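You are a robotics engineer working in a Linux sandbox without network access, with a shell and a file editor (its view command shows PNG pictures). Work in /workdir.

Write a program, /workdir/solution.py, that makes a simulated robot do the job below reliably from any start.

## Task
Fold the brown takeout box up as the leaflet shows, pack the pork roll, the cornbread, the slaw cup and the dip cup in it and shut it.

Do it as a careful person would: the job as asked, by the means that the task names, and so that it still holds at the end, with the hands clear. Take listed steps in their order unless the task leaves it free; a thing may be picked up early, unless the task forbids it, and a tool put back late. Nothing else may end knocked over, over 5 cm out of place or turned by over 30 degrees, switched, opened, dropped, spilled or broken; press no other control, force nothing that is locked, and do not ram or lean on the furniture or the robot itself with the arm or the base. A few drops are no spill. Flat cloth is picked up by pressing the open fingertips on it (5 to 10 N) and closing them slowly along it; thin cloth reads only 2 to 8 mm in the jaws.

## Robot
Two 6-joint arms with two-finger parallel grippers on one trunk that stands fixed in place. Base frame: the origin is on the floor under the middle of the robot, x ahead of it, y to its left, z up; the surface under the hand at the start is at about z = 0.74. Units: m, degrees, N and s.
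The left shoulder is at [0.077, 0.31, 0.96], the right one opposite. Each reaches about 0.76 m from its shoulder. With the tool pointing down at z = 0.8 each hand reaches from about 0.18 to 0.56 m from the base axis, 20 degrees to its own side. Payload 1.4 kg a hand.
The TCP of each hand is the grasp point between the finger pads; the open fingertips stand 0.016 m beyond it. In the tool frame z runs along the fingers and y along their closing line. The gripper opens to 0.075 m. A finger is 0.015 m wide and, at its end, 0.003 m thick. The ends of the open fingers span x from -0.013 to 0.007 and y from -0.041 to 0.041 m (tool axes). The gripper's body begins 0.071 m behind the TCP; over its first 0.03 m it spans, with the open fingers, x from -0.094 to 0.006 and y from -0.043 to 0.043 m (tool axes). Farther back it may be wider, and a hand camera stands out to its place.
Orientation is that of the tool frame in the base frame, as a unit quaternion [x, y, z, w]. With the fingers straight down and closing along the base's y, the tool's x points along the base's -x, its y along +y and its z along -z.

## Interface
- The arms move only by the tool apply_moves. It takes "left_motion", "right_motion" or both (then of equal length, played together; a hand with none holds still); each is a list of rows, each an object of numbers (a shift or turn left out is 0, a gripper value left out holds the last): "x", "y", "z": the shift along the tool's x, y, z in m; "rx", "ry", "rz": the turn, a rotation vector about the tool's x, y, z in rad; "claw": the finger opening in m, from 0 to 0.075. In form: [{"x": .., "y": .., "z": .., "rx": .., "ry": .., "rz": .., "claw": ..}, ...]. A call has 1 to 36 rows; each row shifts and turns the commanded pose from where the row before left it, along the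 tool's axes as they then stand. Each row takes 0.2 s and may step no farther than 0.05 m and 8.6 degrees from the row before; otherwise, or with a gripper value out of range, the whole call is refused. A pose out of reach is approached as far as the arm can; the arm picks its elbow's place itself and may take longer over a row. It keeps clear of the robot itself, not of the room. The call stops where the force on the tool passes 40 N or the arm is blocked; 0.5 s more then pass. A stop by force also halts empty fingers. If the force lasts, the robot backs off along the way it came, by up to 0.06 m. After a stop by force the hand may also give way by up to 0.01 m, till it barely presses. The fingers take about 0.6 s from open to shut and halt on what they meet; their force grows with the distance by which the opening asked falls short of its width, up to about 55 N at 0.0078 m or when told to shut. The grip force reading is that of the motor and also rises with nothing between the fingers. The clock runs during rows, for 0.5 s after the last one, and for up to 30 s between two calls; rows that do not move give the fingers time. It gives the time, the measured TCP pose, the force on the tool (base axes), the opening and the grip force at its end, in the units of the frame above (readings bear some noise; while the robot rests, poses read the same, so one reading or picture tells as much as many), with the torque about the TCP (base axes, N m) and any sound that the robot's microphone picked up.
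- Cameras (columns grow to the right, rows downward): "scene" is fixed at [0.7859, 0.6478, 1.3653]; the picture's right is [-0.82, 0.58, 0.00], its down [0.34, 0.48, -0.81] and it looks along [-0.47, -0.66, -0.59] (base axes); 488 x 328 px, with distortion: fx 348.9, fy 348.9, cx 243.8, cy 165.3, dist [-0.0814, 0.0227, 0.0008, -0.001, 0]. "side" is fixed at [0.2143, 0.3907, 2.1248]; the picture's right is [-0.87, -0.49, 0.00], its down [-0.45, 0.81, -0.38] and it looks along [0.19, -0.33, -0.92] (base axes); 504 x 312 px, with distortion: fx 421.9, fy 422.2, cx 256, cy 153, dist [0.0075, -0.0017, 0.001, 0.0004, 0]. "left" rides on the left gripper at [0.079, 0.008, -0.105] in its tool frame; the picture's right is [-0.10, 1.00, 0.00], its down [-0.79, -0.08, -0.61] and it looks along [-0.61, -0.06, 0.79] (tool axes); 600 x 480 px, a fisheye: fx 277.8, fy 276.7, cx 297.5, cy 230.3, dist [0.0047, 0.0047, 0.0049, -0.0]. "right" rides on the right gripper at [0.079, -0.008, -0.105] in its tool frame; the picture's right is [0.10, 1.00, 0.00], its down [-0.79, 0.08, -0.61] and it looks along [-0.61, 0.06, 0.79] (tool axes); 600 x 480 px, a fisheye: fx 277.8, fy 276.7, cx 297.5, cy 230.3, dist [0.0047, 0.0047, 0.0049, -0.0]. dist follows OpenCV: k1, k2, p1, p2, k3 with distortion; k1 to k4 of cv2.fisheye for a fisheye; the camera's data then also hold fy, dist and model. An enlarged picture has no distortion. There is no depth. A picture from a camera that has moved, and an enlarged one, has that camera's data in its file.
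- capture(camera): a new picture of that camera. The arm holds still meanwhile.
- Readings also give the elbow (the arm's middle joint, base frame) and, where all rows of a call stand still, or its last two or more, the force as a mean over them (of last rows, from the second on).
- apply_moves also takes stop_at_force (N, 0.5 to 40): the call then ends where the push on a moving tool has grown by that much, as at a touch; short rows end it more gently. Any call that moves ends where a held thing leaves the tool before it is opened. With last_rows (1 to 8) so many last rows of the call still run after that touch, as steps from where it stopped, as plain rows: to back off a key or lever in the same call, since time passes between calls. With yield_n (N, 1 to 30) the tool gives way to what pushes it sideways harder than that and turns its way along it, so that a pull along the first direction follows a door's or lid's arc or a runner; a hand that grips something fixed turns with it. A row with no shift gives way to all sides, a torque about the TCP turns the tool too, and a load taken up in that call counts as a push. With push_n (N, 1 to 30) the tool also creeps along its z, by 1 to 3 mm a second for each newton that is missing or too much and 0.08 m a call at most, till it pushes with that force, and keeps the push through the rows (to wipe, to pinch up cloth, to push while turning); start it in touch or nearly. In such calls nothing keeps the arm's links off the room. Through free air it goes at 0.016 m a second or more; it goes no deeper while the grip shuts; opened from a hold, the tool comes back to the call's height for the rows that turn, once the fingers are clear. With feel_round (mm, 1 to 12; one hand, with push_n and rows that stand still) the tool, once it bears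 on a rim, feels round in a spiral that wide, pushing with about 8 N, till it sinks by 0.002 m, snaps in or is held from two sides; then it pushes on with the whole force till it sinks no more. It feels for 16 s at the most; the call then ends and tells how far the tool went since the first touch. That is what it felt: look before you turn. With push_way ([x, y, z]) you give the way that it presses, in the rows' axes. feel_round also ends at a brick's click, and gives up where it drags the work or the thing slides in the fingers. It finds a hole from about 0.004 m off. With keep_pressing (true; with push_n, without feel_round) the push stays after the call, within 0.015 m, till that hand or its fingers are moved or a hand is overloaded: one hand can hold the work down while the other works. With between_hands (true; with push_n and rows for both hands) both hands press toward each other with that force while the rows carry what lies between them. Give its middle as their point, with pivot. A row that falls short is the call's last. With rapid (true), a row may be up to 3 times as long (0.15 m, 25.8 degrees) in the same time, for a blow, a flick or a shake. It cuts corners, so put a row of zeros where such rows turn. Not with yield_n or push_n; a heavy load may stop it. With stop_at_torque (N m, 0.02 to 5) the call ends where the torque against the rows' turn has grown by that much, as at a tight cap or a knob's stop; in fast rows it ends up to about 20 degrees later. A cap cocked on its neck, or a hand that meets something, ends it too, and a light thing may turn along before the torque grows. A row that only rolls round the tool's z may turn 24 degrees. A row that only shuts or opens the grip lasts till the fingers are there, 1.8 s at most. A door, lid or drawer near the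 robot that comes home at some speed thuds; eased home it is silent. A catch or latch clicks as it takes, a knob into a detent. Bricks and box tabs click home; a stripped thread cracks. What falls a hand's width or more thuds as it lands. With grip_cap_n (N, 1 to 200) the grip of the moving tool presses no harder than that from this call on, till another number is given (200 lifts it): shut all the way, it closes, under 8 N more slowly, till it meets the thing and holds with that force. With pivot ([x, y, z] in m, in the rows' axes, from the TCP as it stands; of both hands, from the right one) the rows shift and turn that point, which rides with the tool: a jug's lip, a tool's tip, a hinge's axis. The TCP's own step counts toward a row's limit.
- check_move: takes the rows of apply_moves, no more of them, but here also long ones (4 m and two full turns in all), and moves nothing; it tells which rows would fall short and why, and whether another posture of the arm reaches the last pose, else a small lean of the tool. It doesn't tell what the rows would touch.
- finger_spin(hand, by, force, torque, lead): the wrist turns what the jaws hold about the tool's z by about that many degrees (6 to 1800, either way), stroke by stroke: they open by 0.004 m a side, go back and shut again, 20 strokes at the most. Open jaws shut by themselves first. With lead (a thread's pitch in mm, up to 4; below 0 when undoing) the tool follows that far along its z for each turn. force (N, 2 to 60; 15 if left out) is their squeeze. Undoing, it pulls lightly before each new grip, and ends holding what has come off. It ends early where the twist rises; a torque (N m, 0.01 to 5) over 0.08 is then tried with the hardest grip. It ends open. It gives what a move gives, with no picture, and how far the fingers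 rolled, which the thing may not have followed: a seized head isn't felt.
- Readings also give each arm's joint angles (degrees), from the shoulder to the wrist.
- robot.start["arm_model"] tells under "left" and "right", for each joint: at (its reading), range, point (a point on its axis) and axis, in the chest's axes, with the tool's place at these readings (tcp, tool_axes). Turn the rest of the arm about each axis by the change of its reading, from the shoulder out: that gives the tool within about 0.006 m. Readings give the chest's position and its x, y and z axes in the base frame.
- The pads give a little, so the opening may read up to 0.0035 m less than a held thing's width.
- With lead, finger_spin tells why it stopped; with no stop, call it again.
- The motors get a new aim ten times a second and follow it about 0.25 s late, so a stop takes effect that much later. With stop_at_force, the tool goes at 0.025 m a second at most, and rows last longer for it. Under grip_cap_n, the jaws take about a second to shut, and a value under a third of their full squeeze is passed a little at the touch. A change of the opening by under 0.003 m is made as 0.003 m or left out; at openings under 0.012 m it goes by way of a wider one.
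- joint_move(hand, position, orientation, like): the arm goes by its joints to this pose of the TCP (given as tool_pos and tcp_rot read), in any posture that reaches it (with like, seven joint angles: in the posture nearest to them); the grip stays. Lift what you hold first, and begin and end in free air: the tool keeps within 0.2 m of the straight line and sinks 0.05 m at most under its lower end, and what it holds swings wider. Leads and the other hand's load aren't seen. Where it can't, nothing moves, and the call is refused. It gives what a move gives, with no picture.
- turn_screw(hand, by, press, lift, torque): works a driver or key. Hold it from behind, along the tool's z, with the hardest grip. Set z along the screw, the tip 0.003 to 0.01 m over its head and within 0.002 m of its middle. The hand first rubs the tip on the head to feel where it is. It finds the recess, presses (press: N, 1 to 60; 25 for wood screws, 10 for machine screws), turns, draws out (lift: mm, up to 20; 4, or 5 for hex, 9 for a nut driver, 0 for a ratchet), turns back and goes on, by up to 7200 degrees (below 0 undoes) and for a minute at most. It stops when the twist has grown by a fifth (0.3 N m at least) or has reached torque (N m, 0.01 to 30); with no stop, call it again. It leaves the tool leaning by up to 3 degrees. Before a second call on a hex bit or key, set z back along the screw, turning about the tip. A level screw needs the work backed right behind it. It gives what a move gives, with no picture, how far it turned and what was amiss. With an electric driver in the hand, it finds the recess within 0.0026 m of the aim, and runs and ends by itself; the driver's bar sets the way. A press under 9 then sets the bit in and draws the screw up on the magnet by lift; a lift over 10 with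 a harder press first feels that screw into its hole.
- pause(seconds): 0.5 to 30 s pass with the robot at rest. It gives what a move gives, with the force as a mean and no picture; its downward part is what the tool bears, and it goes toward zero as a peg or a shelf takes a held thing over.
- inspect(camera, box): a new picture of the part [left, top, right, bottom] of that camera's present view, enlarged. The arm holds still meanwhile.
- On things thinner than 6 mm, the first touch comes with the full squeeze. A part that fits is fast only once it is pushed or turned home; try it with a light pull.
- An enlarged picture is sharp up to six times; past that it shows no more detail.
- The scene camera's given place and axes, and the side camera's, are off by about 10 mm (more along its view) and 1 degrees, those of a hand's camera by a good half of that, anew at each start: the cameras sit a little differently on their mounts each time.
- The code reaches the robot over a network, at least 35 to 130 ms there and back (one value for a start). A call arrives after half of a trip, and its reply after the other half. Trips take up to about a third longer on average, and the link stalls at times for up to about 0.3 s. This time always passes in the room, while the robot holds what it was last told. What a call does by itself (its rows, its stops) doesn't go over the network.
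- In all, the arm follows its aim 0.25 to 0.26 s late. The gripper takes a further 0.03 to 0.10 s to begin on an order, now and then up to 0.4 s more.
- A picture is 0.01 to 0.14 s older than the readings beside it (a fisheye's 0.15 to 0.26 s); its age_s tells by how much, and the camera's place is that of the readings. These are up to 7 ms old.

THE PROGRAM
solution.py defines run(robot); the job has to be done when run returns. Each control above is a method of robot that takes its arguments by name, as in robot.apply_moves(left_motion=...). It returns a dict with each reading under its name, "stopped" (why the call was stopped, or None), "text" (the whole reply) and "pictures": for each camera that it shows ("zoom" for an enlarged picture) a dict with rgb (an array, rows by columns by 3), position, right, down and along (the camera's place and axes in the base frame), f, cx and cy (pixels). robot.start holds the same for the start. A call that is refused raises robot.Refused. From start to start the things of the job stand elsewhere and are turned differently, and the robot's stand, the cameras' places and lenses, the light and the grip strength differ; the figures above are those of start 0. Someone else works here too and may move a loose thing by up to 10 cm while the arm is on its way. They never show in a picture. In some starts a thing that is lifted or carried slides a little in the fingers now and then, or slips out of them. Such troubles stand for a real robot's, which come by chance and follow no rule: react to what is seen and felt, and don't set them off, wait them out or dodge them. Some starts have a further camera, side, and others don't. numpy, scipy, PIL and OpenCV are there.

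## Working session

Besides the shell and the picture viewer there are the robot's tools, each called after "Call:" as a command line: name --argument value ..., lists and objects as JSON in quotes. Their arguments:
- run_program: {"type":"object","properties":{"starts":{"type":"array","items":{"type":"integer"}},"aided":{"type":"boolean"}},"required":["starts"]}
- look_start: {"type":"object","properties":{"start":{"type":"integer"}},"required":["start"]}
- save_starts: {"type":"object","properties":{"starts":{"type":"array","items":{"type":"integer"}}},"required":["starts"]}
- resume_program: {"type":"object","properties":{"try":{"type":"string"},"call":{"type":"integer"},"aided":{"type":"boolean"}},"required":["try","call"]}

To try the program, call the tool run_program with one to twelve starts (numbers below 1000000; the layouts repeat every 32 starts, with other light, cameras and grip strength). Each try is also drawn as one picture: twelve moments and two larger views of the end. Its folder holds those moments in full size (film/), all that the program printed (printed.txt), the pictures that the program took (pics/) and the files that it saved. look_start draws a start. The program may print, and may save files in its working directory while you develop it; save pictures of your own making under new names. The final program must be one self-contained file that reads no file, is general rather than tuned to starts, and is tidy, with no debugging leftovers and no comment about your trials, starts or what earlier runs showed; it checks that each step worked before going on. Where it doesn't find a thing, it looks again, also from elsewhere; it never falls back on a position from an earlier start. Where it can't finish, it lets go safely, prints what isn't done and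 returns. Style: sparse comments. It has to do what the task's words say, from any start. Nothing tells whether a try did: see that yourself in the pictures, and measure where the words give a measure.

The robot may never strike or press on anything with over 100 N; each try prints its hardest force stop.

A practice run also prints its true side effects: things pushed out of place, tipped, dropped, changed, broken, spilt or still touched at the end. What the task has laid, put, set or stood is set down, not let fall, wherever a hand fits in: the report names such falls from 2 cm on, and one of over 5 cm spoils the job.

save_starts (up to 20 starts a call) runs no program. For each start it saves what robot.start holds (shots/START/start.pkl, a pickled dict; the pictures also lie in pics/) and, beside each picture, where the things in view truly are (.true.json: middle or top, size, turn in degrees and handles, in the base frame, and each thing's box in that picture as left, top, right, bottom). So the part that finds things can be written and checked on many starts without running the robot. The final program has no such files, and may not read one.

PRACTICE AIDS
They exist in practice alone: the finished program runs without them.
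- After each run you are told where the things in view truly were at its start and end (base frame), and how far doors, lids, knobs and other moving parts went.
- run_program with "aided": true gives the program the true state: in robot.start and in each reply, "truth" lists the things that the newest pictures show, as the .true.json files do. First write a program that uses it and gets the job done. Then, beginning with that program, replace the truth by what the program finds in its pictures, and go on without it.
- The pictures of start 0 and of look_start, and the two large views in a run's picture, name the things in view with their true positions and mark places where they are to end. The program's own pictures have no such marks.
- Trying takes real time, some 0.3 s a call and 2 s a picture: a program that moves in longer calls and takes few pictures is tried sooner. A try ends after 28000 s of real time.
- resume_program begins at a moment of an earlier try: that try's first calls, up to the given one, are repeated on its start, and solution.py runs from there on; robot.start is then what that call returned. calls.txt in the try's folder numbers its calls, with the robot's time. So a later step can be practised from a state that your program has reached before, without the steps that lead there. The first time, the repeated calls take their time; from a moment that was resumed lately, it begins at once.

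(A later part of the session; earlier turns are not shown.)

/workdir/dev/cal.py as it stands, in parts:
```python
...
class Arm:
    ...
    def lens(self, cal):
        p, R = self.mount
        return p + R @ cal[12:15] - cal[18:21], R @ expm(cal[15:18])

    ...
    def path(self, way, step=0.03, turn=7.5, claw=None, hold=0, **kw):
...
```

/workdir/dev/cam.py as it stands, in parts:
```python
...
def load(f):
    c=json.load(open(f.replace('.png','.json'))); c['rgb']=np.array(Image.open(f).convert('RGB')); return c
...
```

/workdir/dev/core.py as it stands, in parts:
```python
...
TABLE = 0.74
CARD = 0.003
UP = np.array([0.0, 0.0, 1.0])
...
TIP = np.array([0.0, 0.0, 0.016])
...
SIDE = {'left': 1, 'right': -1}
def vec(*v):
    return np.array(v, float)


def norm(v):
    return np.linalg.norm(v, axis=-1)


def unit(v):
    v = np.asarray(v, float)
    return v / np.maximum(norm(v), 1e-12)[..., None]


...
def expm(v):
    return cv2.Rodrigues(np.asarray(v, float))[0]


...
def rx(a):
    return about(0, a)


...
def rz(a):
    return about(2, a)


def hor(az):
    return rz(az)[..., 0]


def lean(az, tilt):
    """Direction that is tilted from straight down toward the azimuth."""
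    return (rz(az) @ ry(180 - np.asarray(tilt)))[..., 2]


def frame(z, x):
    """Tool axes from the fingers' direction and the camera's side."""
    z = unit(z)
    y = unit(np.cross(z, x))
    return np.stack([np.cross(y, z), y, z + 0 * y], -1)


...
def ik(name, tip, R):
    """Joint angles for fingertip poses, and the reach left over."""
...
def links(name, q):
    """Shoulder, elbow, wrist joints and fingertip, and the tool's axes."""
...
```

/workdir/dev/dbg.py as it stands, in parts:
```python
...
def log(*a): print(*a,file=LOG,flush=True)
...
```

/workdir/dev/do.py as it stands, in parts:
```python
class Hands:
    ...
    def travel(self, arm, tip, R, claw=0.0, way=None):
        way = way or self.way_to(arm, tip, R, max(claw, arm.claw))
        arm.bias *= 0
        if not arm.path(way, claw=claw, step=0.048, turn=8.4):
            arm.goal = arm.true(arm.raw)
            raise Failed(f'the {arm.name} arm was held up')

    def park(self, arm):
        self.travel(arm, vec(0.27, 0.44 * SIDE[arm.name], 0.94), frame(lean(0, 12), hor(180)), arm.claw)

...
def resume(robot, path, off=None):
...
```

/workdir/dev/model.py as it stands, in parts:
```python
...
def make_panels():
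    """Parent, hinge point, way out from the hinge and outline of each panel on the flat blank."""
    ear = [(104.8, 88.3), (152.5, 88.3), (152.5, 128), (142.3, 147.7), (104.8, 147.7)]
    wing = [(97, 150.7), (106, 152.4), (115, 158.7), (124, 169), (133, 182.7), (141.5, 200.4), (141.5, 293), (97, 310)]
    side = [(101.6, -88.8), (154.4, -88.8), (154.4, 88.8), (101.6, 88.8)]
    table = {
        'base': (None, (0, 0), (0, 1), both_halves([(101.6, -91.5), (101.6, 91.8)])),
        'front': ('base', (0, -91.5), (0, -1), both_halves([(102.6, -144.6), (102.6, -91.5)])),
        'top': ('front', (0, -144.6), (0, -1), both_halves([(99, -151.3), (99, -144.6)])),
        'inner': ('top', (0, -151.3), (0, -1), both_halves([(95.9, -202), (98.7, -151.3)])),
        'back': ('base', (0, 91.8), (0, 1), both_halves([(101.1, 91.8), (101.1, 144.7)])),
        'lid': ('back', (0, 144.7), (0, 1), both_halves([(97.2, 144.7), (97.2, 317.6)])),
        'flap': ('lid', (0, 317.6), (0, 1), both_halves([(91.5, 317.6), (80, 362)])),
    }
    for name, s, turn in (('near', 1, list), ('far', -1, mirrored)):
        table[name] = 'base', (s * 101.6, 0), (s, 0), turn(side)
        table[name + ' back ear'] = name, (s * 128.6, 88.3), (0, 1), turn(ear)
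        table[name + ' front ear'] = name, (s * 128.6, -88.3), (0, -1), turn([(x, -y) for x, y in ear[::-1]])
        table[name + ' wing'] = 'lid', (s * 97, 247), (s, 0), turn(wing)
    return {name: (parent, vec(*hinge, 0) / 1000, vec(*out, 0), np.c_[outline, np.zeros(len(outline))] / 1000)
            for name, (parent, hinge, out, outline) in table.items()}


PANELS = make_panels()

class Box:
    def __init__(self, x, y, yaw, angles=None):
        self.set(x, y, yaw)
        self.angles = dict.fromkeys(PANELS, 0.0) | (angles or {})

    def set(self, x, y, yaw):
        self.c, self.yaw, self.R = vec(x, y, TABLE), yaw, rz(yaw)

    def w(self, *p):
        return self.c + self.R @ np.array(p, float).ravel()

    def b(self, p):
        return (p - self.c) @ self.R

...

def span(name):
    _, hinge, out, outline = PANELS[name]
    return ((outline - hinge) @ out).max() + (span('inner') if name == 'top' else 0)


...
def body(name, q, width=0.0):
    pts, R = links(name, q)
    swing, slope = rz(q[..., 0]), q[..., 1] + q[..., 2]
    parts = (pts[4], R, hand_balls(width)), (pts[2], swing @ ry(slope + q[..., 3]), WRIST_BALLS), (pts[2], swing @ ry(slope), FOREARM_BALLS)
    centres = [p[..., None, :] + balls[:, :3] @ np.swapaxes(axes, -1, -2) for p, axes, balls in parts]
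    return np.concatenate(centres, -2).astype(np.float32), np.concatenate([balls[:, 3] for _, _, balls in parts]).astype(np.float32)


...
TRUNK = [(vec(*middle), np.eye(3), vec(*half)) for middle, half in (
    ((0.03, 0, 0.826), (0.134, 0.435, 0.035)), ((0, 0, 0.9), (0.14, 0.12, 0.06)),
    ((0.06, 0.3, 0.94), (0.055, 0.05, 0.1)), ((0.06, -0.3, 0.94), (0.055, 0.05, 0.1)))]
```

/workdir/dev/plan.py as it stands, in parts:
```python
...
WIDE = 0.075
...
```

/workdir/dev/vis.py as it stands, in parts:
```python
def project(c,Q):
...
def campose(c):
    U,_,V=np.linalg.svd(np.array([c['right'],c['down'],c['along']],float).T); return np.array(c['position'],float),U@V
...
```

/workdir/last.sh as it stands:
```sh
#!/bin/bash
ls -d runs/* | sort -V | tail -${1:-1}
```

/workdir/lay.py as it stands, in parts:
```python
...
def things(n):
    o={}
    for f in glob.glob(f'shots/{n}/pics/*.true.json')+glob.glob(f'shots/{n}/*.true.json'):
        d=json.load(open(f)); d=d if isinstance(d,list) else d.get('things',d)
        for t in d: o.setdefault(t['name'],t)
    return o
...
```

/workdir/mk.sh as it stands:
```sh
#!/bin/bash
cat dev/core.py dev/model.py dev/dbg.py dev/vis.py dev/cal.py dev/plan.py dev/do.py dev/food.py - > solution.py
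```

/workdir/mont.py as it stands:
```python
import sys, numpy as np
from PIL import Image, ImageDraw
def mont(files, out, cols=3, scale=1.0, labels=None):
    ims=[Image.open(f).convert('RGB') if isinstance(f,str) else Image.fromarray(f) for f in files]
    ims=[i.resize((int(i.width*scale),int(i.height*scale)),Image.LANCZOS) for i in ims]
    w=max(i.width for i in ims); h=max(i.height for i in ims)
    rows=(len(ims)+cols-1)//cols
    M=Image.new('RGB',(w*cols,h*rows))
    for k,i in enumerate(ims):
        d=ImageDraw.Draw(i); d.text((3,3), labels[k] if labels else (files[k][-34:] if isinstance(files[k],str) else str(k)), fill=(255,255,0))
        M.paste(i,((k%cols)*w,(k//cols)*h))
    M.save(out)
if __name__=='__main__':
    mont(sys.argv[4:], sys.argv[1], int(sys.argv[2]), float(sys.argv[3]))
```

View /workdir/m.png

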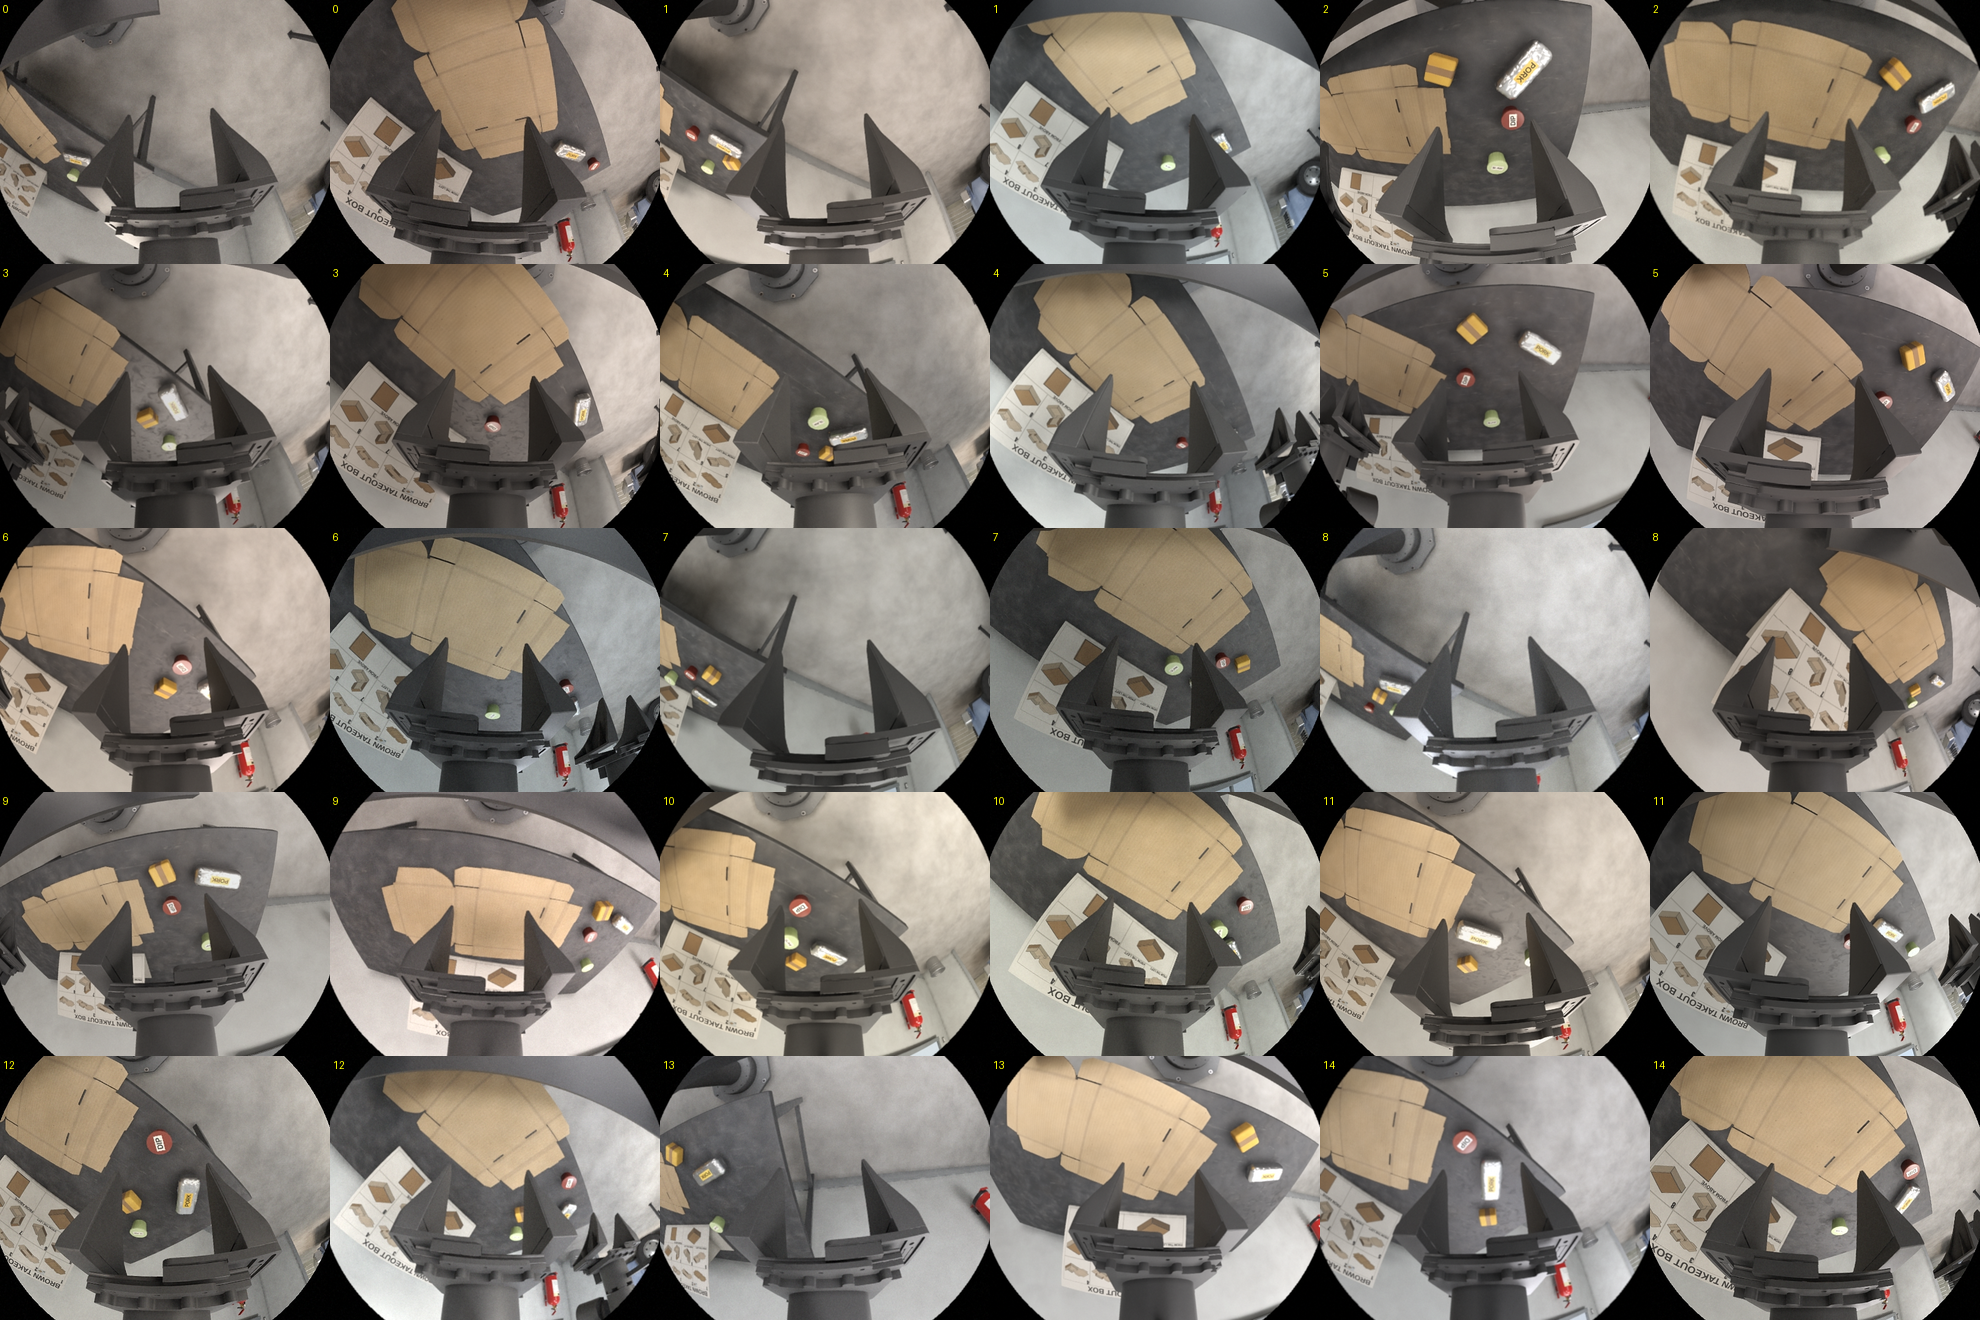

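```bash
cd /workdir && ./mk.sh <<'E'
def run(robot):
    H,L,R,B=resume(robot,'/workdir/runs/081_start17/s11.pkl')
    out=[]
    for cam in ('scene','side'):
        r=robot.capture(camera=cam); pic=r['pictures'][cam]; p,Q=campose(pic)
        uv=project(pic,(np.array([B.w(x,y,z) for x in (-.12,.12) for y in (-.11,.33) for z in (0,.1)])-p)@Q)
        box=[int(v) for v in np.r_[uv.min(0),uv.max(0)]]
        t=time.time(); r=robot.inspect(camera=cam,box=box); z=r['pictures']['zoom']
        log(cam,box,{k:(v.shape if k=='rgb' else v) for k,v in z.items()},r.keys(),r['text'],time.time()-t); out.append((pic,z,r.get('truth')))
        c=uv.mean(0); r=robot.inspect(camera=cam,box=[int(c[0]-40),int(c[1]-30),int(c[0]+40),int(c[1]+30)]); z=r['pictures']['zoom']; log({k:(v.shape if k=='rgb' else v) for k,v in z.items()})
    for a in (L,R):
        H.travel(a,vec(0.33,0.2*SIDE[a.name],0.92),frame(lean(-60*SIDE[a.name],15),hor(180-40*SIDE[a.name])),WIDE)
        r=robot.capture(camera=a.name); out.append((r['pictures'][a.name],r.get('truth')))
        r=robot.inspect(camera=a.name,box=[150,40,450,280]); z=r['pictures']['zoom']; log({k:(v.shape if k=='rgb' else v) for k,v in z.items()})
        H.park(a)
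    pickle.dump(out,open('pics.pkl','wb'))
E
```

```text
(no output)
```

Call:
resume_program --try "081_start17" --call 672 --aided true

```text
start 17: the program ran to its end; ended at 1166 s after 14 calls; force stops 0; side effects: to roll broken; pork roll was let fall 3 cm into its place; picture: runs/084_start17/film.png
truly, at the start (base frame, m): brown takeout box middle [0.412, -0.213, 0.741], turned 175.0 degrees; pork roll middle [0.495, 0.037, 0.759], turned -2.0 degrees; brown takeout box inside top [0.412, -0.215, 0.743], turned 175.0 degrees; cornbread middle [0.349, 0.072, 0.757], turned 54.0 degrees; slaw cup middle [0.577, 0.185, 0.76], turned -172.0 degrees; dip cup middle [0.459, 0.211, 0.756], turned 15.0 degrees; brown takeout box right side middle [0.285, -0.203, 0.741], turned to 0.0 degrees (shut 90.0, open 0.0); brown takeout box right front ear middle [0.294, -0.086, 0.741], turned to -0.0 degrees (shut 90.0, open 0.0); brown takeout box front wall middle [0.422, -0.095, 0.741], turned to -0.0 degrees (shut 90.0, open 0.0); brown takeout box wall top middle [0.424, -0.066, 0.741], turned to -0.0 degrees (shut 90.0, open 0.0); brown takeout box right back ear middle [0.275, -0.32, 0.741], turned to 0.0 degrees (shut 90.0, open 0.0); brown takeout box inner wall middle [0.426, -0.036, 0.741], turned to -0.0 degrees (shut 90.0, open 0.0); brown takeout box back wall middle [0.403, -0.331, 0.741], turned to -0.0 degrees (shut 90.0, open 0.0); brown takeout box left side middle [0.54, -0.223, 0.741], turned to 0.0 degrees (shut 90.0, open 0.0); brown takeout box left front ear middle [0.549, -0.106, 0.741], turned to -0.0 degrees (shut 90.0, open 0.0); brown takeout box right lid wing middle [0.276, -0.438, 0.741], turned to 0.0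 degrees (shut 90.0, open 0.0)
truly, at the end (base frame, m): brown takeout box middle [0.383, 0.029, 0.741], turned -179.0 degrees; pork roll middle [0.379, -0.025, 0.762], turned 1.0 degrees; brown takeout box inside top [0.383, 0.027, 0.743], turned -179.0 degrees; cornbread middle [0.324, 0.049, 0.76], turned 4.0 degrees; slaw cup middle [0.646, 0.117, 0.76], turned -179.0 degrees; dip cup middle [0.378, 0.055, 0.759], turned 3.0 degrees; brown takeout box lid flap middle [0.389, -0.28, 0.834], turned to 66.2 degrees (shut 90.0, open 0.0); brown takeout box right lid wing middle [0.292, -0.194, 0.806], turned to 95.1 degrees (shut 90.0, open 0.0); brown takeout box lid middle [0.387, -0.195, 0.785], turned to -1.2 degrees (shut 90.0, open 0.0); brown takeout box left lid wing middle [0.483, -0.19, 0.806], turned to 94.1 degrees (shut 90.0, open 0.0); brown takeout box right front ear middle [0.309, 0.116, 0.768], turned to 89.6 degrees (shut 90.0, open 0.0); brown takeout box wall top middle [0.381, 0.118, 0.795], turned to 80.9 degrees (shut 90.0, open 0.0); brown takeout box front wall middle [0.381, 0.121, 0.768], turned to 89.5 degrees (shut 90.0, open 0.0); brown takeout box inner wall middle [0.381, 0.114, 0.77], turned to 98.2 degrees (shut 90.0, open 0.0); brown takeout box left front ear middle [0.453, 0.119, 0.768], turned to 89.6 degrees (shut 90.0, open 0.0); brown takeout box right back ear middle [0.312, -0.063, 0.768], turned to 85.4 degrees (shut 90.0, open 0.0)
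truly, parts that move: brown takeout box right side turns from 90 (shut) to 0 (open) degrees: 0 at the start, 0 to 89.8 on the way, 89.8 at the end; brown takeout box right front ear turns from 90 (shut) to 0 (open) degrees: -0 at the start, -0 to 89.6 on the way, 89.6 at the end; brown takeout box front wall turns from 90 (shut) to 0 (open) degrees: -0 at the start, -0 to 89.5 on the way, 89.5 at the end; brown takeout box wall top turns from 90 (shut) to 0 (open) degrees: -0 at the start, -0 to 80.9 on the way, 80.9 at the end; brown takeout box right back ear turns from 90 (shut) to 0 (open) degrees: 0 at the start, 0 to 85.4 on the way, 85.4 at the end; brown takeout box inner wall turns from 90 (shut) to 0 (open) degrees: -0 at the start, -0 to 98.2 on the way, 98.2 at the end; brown takeout box back wall turns from 90 (shut) to 0 (open) degrees: -0 at the start, -0 to 19.1 on the way, 19.1 at the end; brown takeout box left side turns from 90 (shut) to 0 (open) degrees: 0 at the start, 0 to 89.6 on the way, 89.6 at the end
```

```bash
cd /workdir && D=$(./last.sh); cat $D/log.txt; ls $D/pics; tail -18 $D/calls.txt | cut -c1-60; python3 mont.py m.png 3 0.85 $(ls $D/pics/*.png | tail -n 10 | grep -v -e scene -e side)
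```

```text
scene [121, 72, 287, 218] {'position': array([-0. , -0.7,  1.5]), 'right': array([ 0.8, -0.7,  0. ]), 'down': array([-0.5, -0.6, -0.7]), 'along': array([ 0.4,  0.5, -0.8]), 'f': 822.3, 'cx': 333.6, 'cy': 209.5, 'age_s': 0.086, 'rgb': (327, 488, 3)} dict_keys(['stopped', 'text', '2.22 times; it has an f, cx and cy of its own', 'truth', 'pictures']) 2.22 times; it has an f, cx and cy of its own 0.6257939338684082
{'position': array([-0. , -0.7,  1.5]), 'right': array([ 0.8, -0.7,  0. ]), 'down': array([-0.5, -0.6, -0.7]), 'along': array([ 0.4,  0.5, -0.8]), 'f': 2014.4, 'cx': 461.2, 'cy': 296.3, 'age_s': 0.099, 'rgb': (327, 488, 3)}
side [196, 103, 373, 226] {'position': array([ 0.2, -0.1,  1.9]), 'right': array([ 0.3, -1. ,  0. ]), 'down': array([-0.9, -0.3, -0.2]), 'along': array([ 0.2,  0.1, -1. ]), 'f': 1017.0, 'cx': 179.5, 'cy': 127.1, 'age_s': 0.071, 'rgb': (313, 504, 3)} dict_keys(['stopped', 'text', '2.55 times; it has an f, cx and cy of its own', 'truth', 'pictures']) 2.55 times; it has an f, cx and cy of its own 0.556044340133667
{'position': array([ 0.2, -0.1,  1.9]), 'right': array([ 0.3, -1. ,  0. ]), 'down': array([-0.9, -0.3, -0.2]), 'along': array([ 0.2,  0.1, -1. ]), 'f': 2082.4, 'cx': 100.7, 'cy': 88.7, 'age_s': 0.071, 'rgb': (313, 504, 3)}
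{'position': array([0.3, 0.3, 1. ]), 'right': array([ 0.7,  0.7, -0. ]), 'down': array([ 0.4, -0.4,  0.8]), 'along': array([ 0.5, -0.6, -0.6]), 'f': 412.1, 'cx': 293.5, 'cy': 450.1, 'age_s': 0.182, 'rgb': (600, 600, 3)}
{'position': array([ 0.3, -0.3,  1. ]), 'right': array([-0.7,  0.7,  0.1]), 'down': array([0.5, 0.4, 0.7]), 'along': array([ 0.4,  0.6, -0.7]), 'f': 412.1, 'cx': 293.5, 'cy': 450.1, 'age_s': 0.211, 'rgb': (600, 600, 3)}
745_side.json
745_side.png
746_scene.json
746_scene.png
747_zoom.json
747_zoom.png
748_zoom.json
748_zoom.png
749_side.json
749_side.png
750_zoom.json
750_zoom.png
751_zoom.json
751_zoom.png
753_left.json
753_left.png
754_zoom.json
754_zoom.png
757_right.json
757_right.png
758_zoom.json
758_zoom.png
669 1150.3 s apply_moves
670 1152.1 s apply_moves
671 1157.1 s apply_moves
672 1157.2 s capture
673 1157.3 s capture
674 1157.4 s inspect
675 1157.5 s inspect
676 1157.6 s capture
677 1157.7 s inspect
678 1157.8 s inspect
679 1159.8 s apply_moves
680 1159.9 s capture
681 1160.0 s inspect
682 1162.1 s apply_moves
683 1163.9 s apply_moves
684 1164.0 s capture
685 1164.1 s inspect
686 1166.0 s apply_moves
```

View /workdir/m.png

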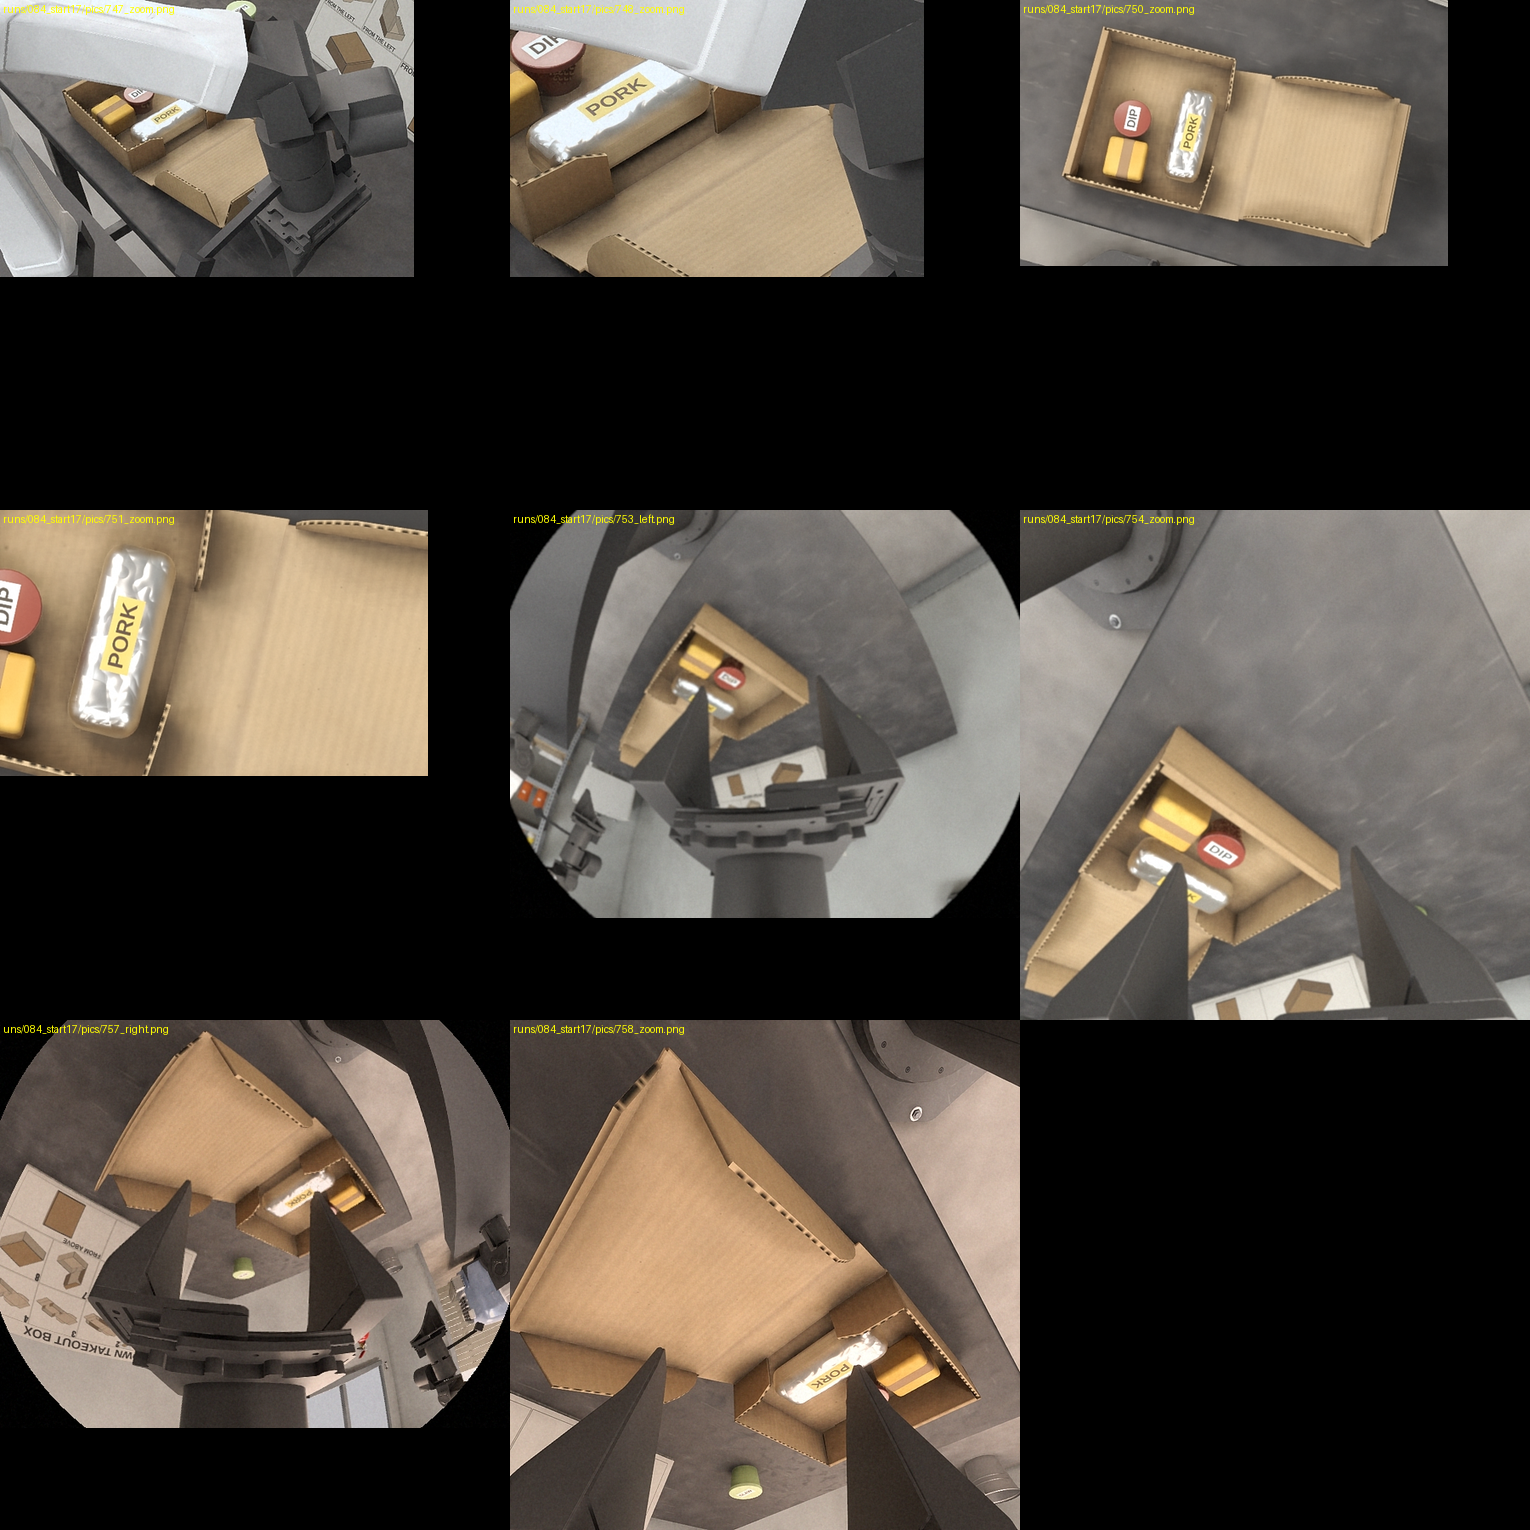

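Call:
save_starts --starts '[32,33,34,35,36,37,38,39,40,41,49,63,64,95,1017,2000]'

```text
shots/32: start.pkl, pics/000_scene.true.json, pics/000_right.true.json, pics/000_left.true.json, pics/000_side.true.json
shots/33: start.pkl, pics/000_scene.true.json, pics/000_right.true.json, pics/000_left.true.json, pics/000_side.true.json
shots/34: start.pkl, pics/000_scene.true.json, pics/000_right.true.json, pics/000_left.true.json, pics/000_side.true.json
shots/35: start.pkl, pics/000_scene.true.json, pics/000_right.true.json, pics/000_left.true.json, pics/000_side.true.json
shots/36: start.pkl, pics/000_scene.true.json, pics/000_right.true.json, pics/000_left.true.json, pics/000_side.true.json
shots/37: start.pkl, pics/000_scene.true.json, pics/000_right.true.json, pics/000_left.true.json, pics/000_side.true.json
shots/38: start.pkl, pics/000_scene.true.json, pics/000_right.true.json, pics/000_left.true.json, pics/000_side.true.json
shots/39: start.pkl, pics/000_scene.true.json, pics/000_right.true.json, pics/000_left.true.json, pics/000_side.true.json
shots/40: start.pkl, pics/000_scene.true.json, pics/000_right.true.json, pics/000_left.true.json, pics/000_side.true.json
shots/41: start.pkl, pics/000_scene.true.json, pics/000_right.true.json, pics/000_left.true.json, pics/000_side.true.json
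shots/49: start.pkl, pics/000_scene.true.json, pics/000_right.true.json, pics/000_left.true.json, pics/000_side.true.json
shots/63: start.pkl, pics/000_scene.true.json, pics/000_right.true.json, pics/000_left.true.json, pics/000_side.true.json
shots/64: start.pkl, pics/000_scene.true.json, pics/000_right.true.json, pics/000_left.true.json, pics/000_side.true.json
shots/95: start.pkl, pics/000_scene.true.json, pics/000_right.true.json, pics/000_left.true.json, pics/000_side.true.json
shots/1017: start.pkl, pics/000_scene.true.json, pics/000_right.true.json, pics/000_left.true.json, pics/000_side.true.json
shots/2000: start.pkl, pics/000_scene.true.json, pics/000_right.true.json, pics/000_left.true.json, pics/000_side.true.json
```

```bash
cd /workdir && python3 - <<'E'
import pickle,os,numpy as np
from lay import things
for n in [0,32,64,1,33,2,34,3,35,4,36,9,41,17,49,63,95,25,1017,16,2000]:
    if not os.path.exists(f'shots/{n}/start.pkl'): print(n,'none'); continue
    d=pickle.load(open(f'shots/{n}/start.pkl','rb')); o=things(n); b=o.get('brown takeout box',{})
    print(n,b.get('centre'),b.get('yaw'),o.get('slaw cup',{}).get('centre'),d['right_tool_pos'],list(d['pictures']),np.round(d['pictures']['scene']['position'],2))
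E
```

```text
0 [0.413, -0.205, 0.741] 112.0 [0.68, -0.028, 0.76] [0.3335, -0.2101, 0.9791] ['scene', 'right', 'left', 'side'] [0.79 0.65 1.37]
32 [0.413, -0.205, 0.741] 112.0 [0.68, -0.028, 0.76] [0.303, -0.1394, 0.972] ['scene', 'right', 'left', 'side'] [0.81 0.67 1.4 ]
64 [0.413, -0.205, 0.741] 112.0 [0.68, -0.028, 0.76] [0.3496, -0.1825, 0.9516] ['scene', 'right', 'left', 'side'] [0.6  0.65 1.4 ]
1 [0.262, -0.167, 0.741] 126.0 [0.65, 0.019, 0.76] [0.2566, -0.0922, 1.012] ['scene', 'right', 'left', 'side'] [0.62 0.62 1.58]
33 [0.262, -0.167, 0.741] 126.0 [0.65, 0.019, 0.76] [0.34, -0.1945, 0.9513] ['scene', 'right', 'left', 'side'] [0.66 0.63 1.45]
2 [0.401, -0.172, 0.741] 170.0 [0.565, 0.136, 0.76] [0.3069, -0.1312, 0.952] ['scene', 'right', 'left', 'side'] [ 0.13 -0.79  1.48]
34 [0.401, -0.172, 0.741] 170.0 [0.565, 0.136, 0.76] [0.3508, -0.1803, 0.9515] ['scene', 'right', 'left', 'side'] [ 0.06 -0.74  1.5 ]
3 [0.316, -0.149, 0.741] 138.0 [0.705, 0.152, 0.76] [0.3164, -0.1037, 0.9521] ['scene', 'right', 'left', 'side'] [ 0.95 -0.09  1.64]
35 [0.316, -0.149, 0.741] 138.0 [0.705, 0.152, 0.76] [0.3113, -0.1176, 0.9518] ['scene', 'right', 'left', 'side'] [0.52 0.67 1.53]
4 [0.414, -0.098, 0.741] 133.0 [0.554, 0.19, 0.76] [0.2683, -0.0536, 1.0037] ['scene', 'right', 'left', 'side'] [0.66 1.05 1.56]
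36 [0.414, -0.098, 0.741] 133.0 [0.554, 0.19, 0.76] [0.3205, -0.0955, 0.9518] ['scene', 'right', 'left', 'side'] [0.62 0.77 1.88]
9 [0.449, 0.086, 0.741] -177.0 [0.585, 0.473, 0.76] [0.2742, 0.0014, 0.9523] ['scene', 'right', 'left', 'side'] [ 0.17 -0.62  1.42]
41 [0.449, 0.086, 0.741] -177.0 [0.586, 0.472, 0.76] [0.2701, 0.0388, 0.9518] ['scene', 'right', 'left', 'side'] [ 0.78 -0.36  1.58]
17 [0.412, -0.213, 0.741] 175.0 [0.577, 0.185, 0.76] [0.2917, -0.1564, 0.995] ['scene', 'right', 'left', 'side'] [-0.01 -0.74  1.53]
49 [0.412, -0.213, 0.741] 175.0 [0.577, 0.185, 0.76] [0.3029, -0.1308, 0.9533] ['scene', 'right', 'left', 'side'] [ 0.15 -0.67  1.66]
63 [0.321, -0.086, 0.741] 155.0 [0.508, 0.218, 0.76] [0.2552, -0.0934, 1.0156] ['scene', 'right', 'left', 'side'] [0.82 0.49 1.66]
95 [0.321, -0.085, 0.741] 155.0 [0.508, 0.218, 0.76] [0.2676, -0.0572, 0.9514] ['scene', 'right', 'left', 'side'] [0.85 0.65 1.47]
25 [0.354, -0.152, 0.741] 136.0 [0.469, 0.094, 0.76] [0.3411, -0.1979, 0.9511] ['scene', 'right', 'left', 'side'] [0.64 0.96 1.64]
1017 [0.354, -0.152, 0.741] 136.0 [0.469, 0.094, 0.76] [0.2977, -0.1514, 0.9879] ['scene', 'right', 'left', 'side'] [0.81 0.31 1.58]
16 [0.454, 0.038, 0.741] 131.0 [0.679, 0.36, 0.76] [0.3227, -0.0798, 0.9518] ['scene', 'right', 'left', 'side'] [0.59 0.75 1.44]
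2000 [0.454, 0.038, 0.741] 131.0 [0.679, 0.36, 0.76] [0.2686, -0.0505, 0.9514] ['scene', 'right', 'left', 'side'] [0.78 1.09 1.5 ]
```

```bash
mkdir -p /workdir/src && cd /workdir && cp dev/core.py src/a_core.py && python3 - <<'E'
s=open('dev/model.py').read()
old=s[s.index('class Box:'):s.index('def span(name):')]
new='''def rim_of(outline, gap):
    """Points along a convex outline that runs anticlockwise, and the ways out from them."""
    points, ways = [], []
    for a, b in zip(outline, np.roll(outline, -1, 0)):
        count = int(round(norm(b - a) / gap))
        points += [a + (b - a) * (k + 0.5) / count for k in range(count)]
        ways += [np.cross(unit(b - a), UP)] * count
    return np.array(points), np.array(ways)


def sides_of(outline):
    """Rows (a, b, c) for which a x + b y + c is the distance outside each side."""
    ways = np.cross(unit(np.roll(outline, -1, 0) - outline), UP)
    return np.resize(np.c_[ways[:, :2], -(ways * outline).sum(1)], (8, 3))


def lineage(name):
    return [name] + lineage(PANELS[name][0]) if PANELS[name][0] else []


NAMES = list(PANELS)
SIDES = np.array([sides_of(panel[3]) for panel in PANELS.values()])
CARRIES = np.array([[hinge in lineage(name) for hinge in NAMES] for name in NAMES])
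RIMS = [rim_of(panel[3], 0.009) for panel in PANELS.values()]
RIM, RIM_OUT = (np.concatenate(part) for part in zip(*RIMS))
OWNER = np.repeat(np.arange(len(NAMES)), [len(rim[0]) for rim in RIMS])
CUT = (np.einsum('psk,nk->nps', SIDES, RIM + RIM_OUT * 0.0004 + UP).max(-1) > 0).all(1)


def across(P, eye, along, out):
    """Ways out from edges, square to them and to the lines of sight."""
    N = unit(np.cross(along, P - eye))
    return N * np.sign((N * out).sum(-1))[:, None]


class Placed:
    """Something that stands on the table."""

    floor = TABLE

    def __init__(self, x, y, yaw):
        self.set(x, y, yaw)

    def set(self, x, y, yaw):
        self.c, self.yaw, self.R = vec(x, y, self.floor), yaw, rz(yaw)

    @property
    def pose(self):
        return vec(*self.c[:2], self.yaw)

    def w(self, *p):
        return self.c + np.array(p[0] if len(p) == 1 else p, float) @ self.R.T

    def b(self, p):
        return (p - self.c) @ self.R


class Box(Placed):
    tint = 'card'

    def __init__(self, x, y, yaw, angles=None):
        super().__init__(x, y, yaw)
        self.angles = dict.fromkeys(PANELS, 0.0) | (angles or {})

    def bent(self, angles):
        return Box(*self.pose, self.angles | angles)

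    def moved(self, pose):
        return Box(*pose, self.angles)

    def place(self, name, above=None):
        """Turn and shift that carry the panel from the flat blank to where it is."""
        parent, hinge, out, _ = PANELS[name]
        if parent is None:
            return self.R, self.c + UP * CARD / 2
        R, t = above or self.place(parent)
        turned = R @ expm(vec(out[1], -out[0], 0) * np.radians(self.angles[name]))
        return turned, t + (R - turned) @ hinge

    def places(self):
        found = {}
        for name, panel in PANELS.items():
            found[name] = self.place(name, found.get(panel[0]))
        return [np.array(part) for part in zip(*found.values())]

    def hinge(self, name):
        """Middle of the hinge, and the panel's axes: out from the hinge, along it, off the inner face."""
        R, t = self.place(name)
        _, hinge, out, _ = PANELS[name]
        return t + R @ hinge, R @ np.array([out, (-out[1], out[0], 0), UP]).T

    def slab(self, name, place=None):
        R, t = place or self.place(name)
        outline = PANELS[name][3]
        low, high = outline.min(0), outline.max(0)
        return t + R @ (low + high) / 2, R, (high - low + UP * CARD) / 2

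    def slabs(self, skip=()):
        """The panels that stand up from the table."""
        slabs = [self.slab(name, place) for name, place in zip(NAMES, zip(*self.places())) if name not in skip]
        return [s for s in slabs if s[0][2] > TABLE + CARD]

    def rim(self):
        R, t = self.places()
        return np.einsum('nij,nj->ni', R[OWNER], RIM) + t[OWNER]

    def edges(self, eye):
        """The panels' outlines as seen from there: points, ways out, and whether card lies before or behind them."""
        R, t = self.places()
        local = np.einsum('pji,pj->pi', R, eye - t)
        sight = local[OWNER] - RIM
        face = np.sign(sight[:, 2]) * -np.sign((sight * RIM_OUT).sum(1))
        out, up = np.einsum('nij,nj->ni', R[OWNER], RIM_OUT), R[OWNER, :, 2]
        P = np.einsum('nij,nj->ni', R[OWNER], RIM) + t[OWNER] + up * face[:, None] * CARD / 2
        N = across(P, eye, np.cross(up, out), out + up * face[:, None])
        rays = (P + N * 0.003 - eye) @ R
        depth = -local[:, None, 2] / (rays[..., 2] + 1e-12)
        hit = ((local[:, None] + rays * depth[..., None] + UP) @ SIDES.transpose(0, 2, 1)).max(-1) < 0.001
        hit[OWNER, np.arange(len(OWNER))] = False
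        return P, N, (hit & (depth < 0.992)).any(0), hit.any(0)

    def contour(self, eye):
        P, N, _, backed = self.edges(eye)
        return P[~backed], N[~backed], OWNER[~backed]


class Leaflet(Placed):
    tint = 'light'
    FOOT, HEAD, HALF = vec(0, -0.0965, 0.002), vec(0, 0.04, 0.265), 0.21

    def slabs(self):
        tilt = rx(np.degrees(np.arctan2(*(self.HEAD - self.FOOT)[:0:-1])))
        sheet = self.w((self.FOOT + self.HEAD) / 2), self.R @ tilt, vec(self.HALF + 0.01, norm(self.HEAD - self.FOOT) / 2 + 0.01, 0.012)
        return [sheet, (self.w(0, 0.01, 0.02), self.R, vec(self.HALF, 0.095, 0.02))]

    def contour(self, eye):
        up = unit(self.HEAD - self.FOOT)
        axes = np.array([(1, 0, 0), up, np.cross((1, 0, 0), up)])
        top = norm(self.HEAD - self.FOOT)
        P, out = rim_of(np.array([(-self.HALF, 0, 0), (self.HALF, 0, 0), (self.HALF, top, 0), (-self.HALF, top, 0)]), 0.025)
        return self.w(self.FOOT + P @ axes), out @ axes @ self.R.T, np.zeros(len(P), int)


'''
s=s.replace(old,new)
s=s.replace("[(102.6, -144.6), (102.6, -91.5)]","[(102.6, -144.6), (102.6, -91.5)]")
open('src/b_model.py','w').write(s)
E
cat > src/c_see.py <<'E'


def project(lens, Q):
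    x, y, z, d = Q[..., 0], Q[..., 1], Q[..., 2], lens.get('dist')
    if lens.get('model') == 'fisheye':
        r = np.hypot(x, y)
        angle = np.arctan2(r, z)
        a2 = angle * angle
        scale = angle * (1 + a2 * (d[0] + a2 * (d[1] + a2 * (d[2] + a2 * d[3])))) / np.maximum(r, 1e-9)
        u, v = x * scale, y * scale
    else:
        z = np.maximum(z, 1e-4)
        u, v = x / z, y / z
        if d is not None:
            r2 = np.minimum(u * u + v * v, 2)
            k = 1 + r2 * (d[0] + r2 * (d[1] + r2 * d[4]))
            u, v = u * k + 2 * d[2] * u * v + d[3] * (r2 + 2 * u * u), v * k + d[2] * (r2 + 2 * v * v) + 2 * d[3] * u * v
    return np.stack([lens['cx'] + lens['f'] * u, lens['cy'] + lens.get('fy', lens['f']) * v], -1)


def sights(lens, uv):
    """Near enough, the lines of sight of these pixels in the camera's axes."""
    xy = (uv - [lens['cx'], lens['cy']]) / lens['f']
    r = norm(xy)[..., None] + 1e-9
    if lens.get('model') == 'fisheye':
        angle = r / (1 + lens['dist'][0] * r * r)
        return np.concatenate([xy * np.sin(angle) / r, np.cos(angle)], -1)
    return unit(np.concatenate([xy, 1 + lens.get('dist', [0])[0] * r * r], -1))


def told_pose(picture):
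    U, _, V = np.linalg.svd(np.array([picture['right'], picture['down'], picture['along']], float).T)
    return np.array(picture['position'], float), U @ V


def sample(image, uv):
    flat = np.float32(uv).reshape(-1, 2)
    rows = np.resize(flat, (len(flat) // 1024 + 1, 1024, 2))
    values = cv2.remap(image, rows, None, cv2.INTER_LINEAR, borderValue=(np.nan,) * 4)
    return values.reshape(-1, *image.shape[2:])[:len(flat)].reshape(uv.shape[:-1] + image.shape[2:])


def ramp(x, low, high):
    return np.clip((x - low) / (high - low), 0, 1)


def pierce(eye, rays, slab):
    """How far along each ray the slab is met; infinite where it isn't."""
    middle, R, half = slab
    start, way = (eye - middle) @ R, rays @ R + 1e-9
    near, far = (-start / way - np.abs(half / way)).max(-1), (-start / way + np.abs(half / way)).min(-1)
    return np.where((far > near) & (near > 0), near, np.inf)


def balance(picture):
    """Gains that make grey things grey."""
    rgb = cv2.blur(np.float32(picture['rgb']), (5, 5))[::5, ::5].reshape(-1, 3)
    cast = np.log(rgb[(rgb.min(1) > 25) & (rgb.max(1) < 240)])
    cast -= cast.mean(1, keepdims=True)
    usual = np.median(cast, 0)
    for _ in range(3):
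        usual = np.median(cast[norm(cast - usual) < 0.1], 0)
    return np.float32(np.exp(-usual))


class Shot:
    """A picture with its camera's place, how unsure that is, and what the robot hides in it."""

    def __init__(self, picture, pose, doubt, gains, balls, slabs):
        self.lens, (self.eye, self.R), self.doubt = picture, pose, np.repeat(doubt, 3)
        self.rgb = cv2.GaussianBlur(np.float32(picture['rgb']), (0, 0), 0.8) * gains
        height, width = self.rgb.shape[:2]
        grid = np.stack(np.meshgrid(np.arange(2, width + 3, 6), np.arange(2, height + 3, 6)), -1)
        self.rays = np.float32(sights(picture, grid) @ self.R.T)
        offsets = np.float32(balls[0] - self.eye)
        spread = (balls[1] + 0.001 + 0.012 * norm(offsets)) / norm(offsets)
        hidden = (self.rays @ unit(offsets).T > np.sqrt(np.maximum(1 - spread ** 2, 0)) + (spread > 0.7)).any(-1)
        if picture.get('model') == 'fisheye':
            hidden |= norm(grid - [picture['cx'], picture['cy']]) > 1.05 * picture['f']
        self.veil, self.maps = np.zeros((height, width), np.float32), {}
        self.hide(slabs, hidden)

    def hide(self, slabs, hidden=False):
        for slab in slabs:
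            hidden = hidden | np.isfinite(pierce(self.eye, self.rays, slab))
        hidden = np.kron(hidden, np.ones((6, 6), bool))
        self.veil[hidden[:self.veil.shape[0], :self.veil.shape[1]]] = np.nan
        self.maps = {}

    def uv(self, P):
        return project(self.lens, (P - self.eye) @ self.R)

    def read(self, tint, P):
        """The value of one of the TINTS at these points; not a number where they aren't seen."""
        if tint not in self.maps:
            self.maps[tint] = np.float32(TINTS[tint](*cv2.split(self.rgb)) + self.veil)
        return sample(self.maps[tint], self.uv(P))


TINTS = {
    'card': lambda r, g, b: ramp((r - b) / (r + g + b + 30), 0.05, 0.12),
    'light': lambda r, g, b: np.log(r + g + b + 30),
}
E
cat > tv.py <<'E'
import pickle,glob,time,sys
for f in ('a_core','b_model','c_see'): exec(open(f'/workdir/src/{f}.py').read())
from lay import things
from mont import mont
np.set_printoptions(suppress=True,linewidth=200,precision=3)
STARTS=sorted(int(p.split('/')[1]) for p in glob.glob('shots/*/start.pkl'))
def start_shots(n,cams=None):
    d=pickle.load(open(f'shots/{n}/start.pkl','rb')); C=[];r=[]
    for a in ('left','right'):
        R=Rot.from_quat(d[a+'_tcp_rot']).as_matrix(); q=ik(a,np.array(d[a+'_tool_pos'])+R@TIP,R)[0]
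        c,rr=screen(a,q,d[a+'_gripper_width']); C.append(c); r.append(rr)
    balls=np.concatenate(C),np.concatenate(r)
    return {c:Shot(p,told_pose(p),(0.01,0.07) if c in('left','right') else (0.012,0.02),balance(p),balls,TRUNK) for c,p in d['pictures'].items() if not cams or c in cams}
def draw(s,Ps=(),cols=((0,255,0),(255,0,0),(0,255,255),(255,0,255),(255,255,0))):
    im=np.clip(s.rgb,0,255).astype(np.uint8); im[np.isnan(s.veil)]=im[np.isnan(s.veil)]*[0.5,0.5,1]+0
    for P,c in zip(Ps,cols):
        for p in s.uv(P):
            if np.abs(p).max()<2000: cv2.circle(im,(int(p[0]*8),int(p[1]*8)),9,c,-1,cv2.LINE_AA,shift=3)
    return im
E
cat >> src/b_model.py <<'E'


RAIL = np.array([(x, y, z, 16) for x, z in ((-5, -92), (-12, -110)) for y in (-60, -40, -20, 0, 20, 40, 60)]) / 1000


def screen(name, q, width):
    """Balls that cover all of the arm that a camera may see."""
    centres, radii = body(name, q, width)
    pts, R = links(name, q)
    upper = np.linspace(pts[0], pts[1], 7)
    return np.concatenate([centres, pts[4] + RAIL[:, :3] @ R.T, upper]), np.concatenate([radii, RAIL[:, 3], np.full(7, 0.05)])
E
cat > t.py <<'E'
exec(open('tv.py').read())
ims=[]
for n in (17,8,3,24):
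    t=time.time(); S=start_shots(n); o=things(n); b=o['brown takeout box']; B=Box(*b['centre'][:2],b['yaw']); 
    lf={17:(0.758,-0.222,-95),8:(0.475,-0.405,-131),3:(0.625,-0.391,-135),24:(0.431,-0.433,-142)}[n]; L=Leaflet(*lf)
    print(time.time()-t); t=time.time()
    for s in S.values(): ims.append(draw(s,[B.contour(s.eye)[0],L.contour(s.eye)[0]]))
    print(time.time()-t,len(RIM),CUT.sum())
mont(ims,'m.png',4,0.85)
E
python3 t.py
```

```text
0.38259005546569824
0.10541939735412598 705 247
0.36521196365356445
0.10083770751953125 705 247
0.2375929355621338
0.10128593444824219 705 247
0.2186875343322754
0.10212349891662598 705 247
```

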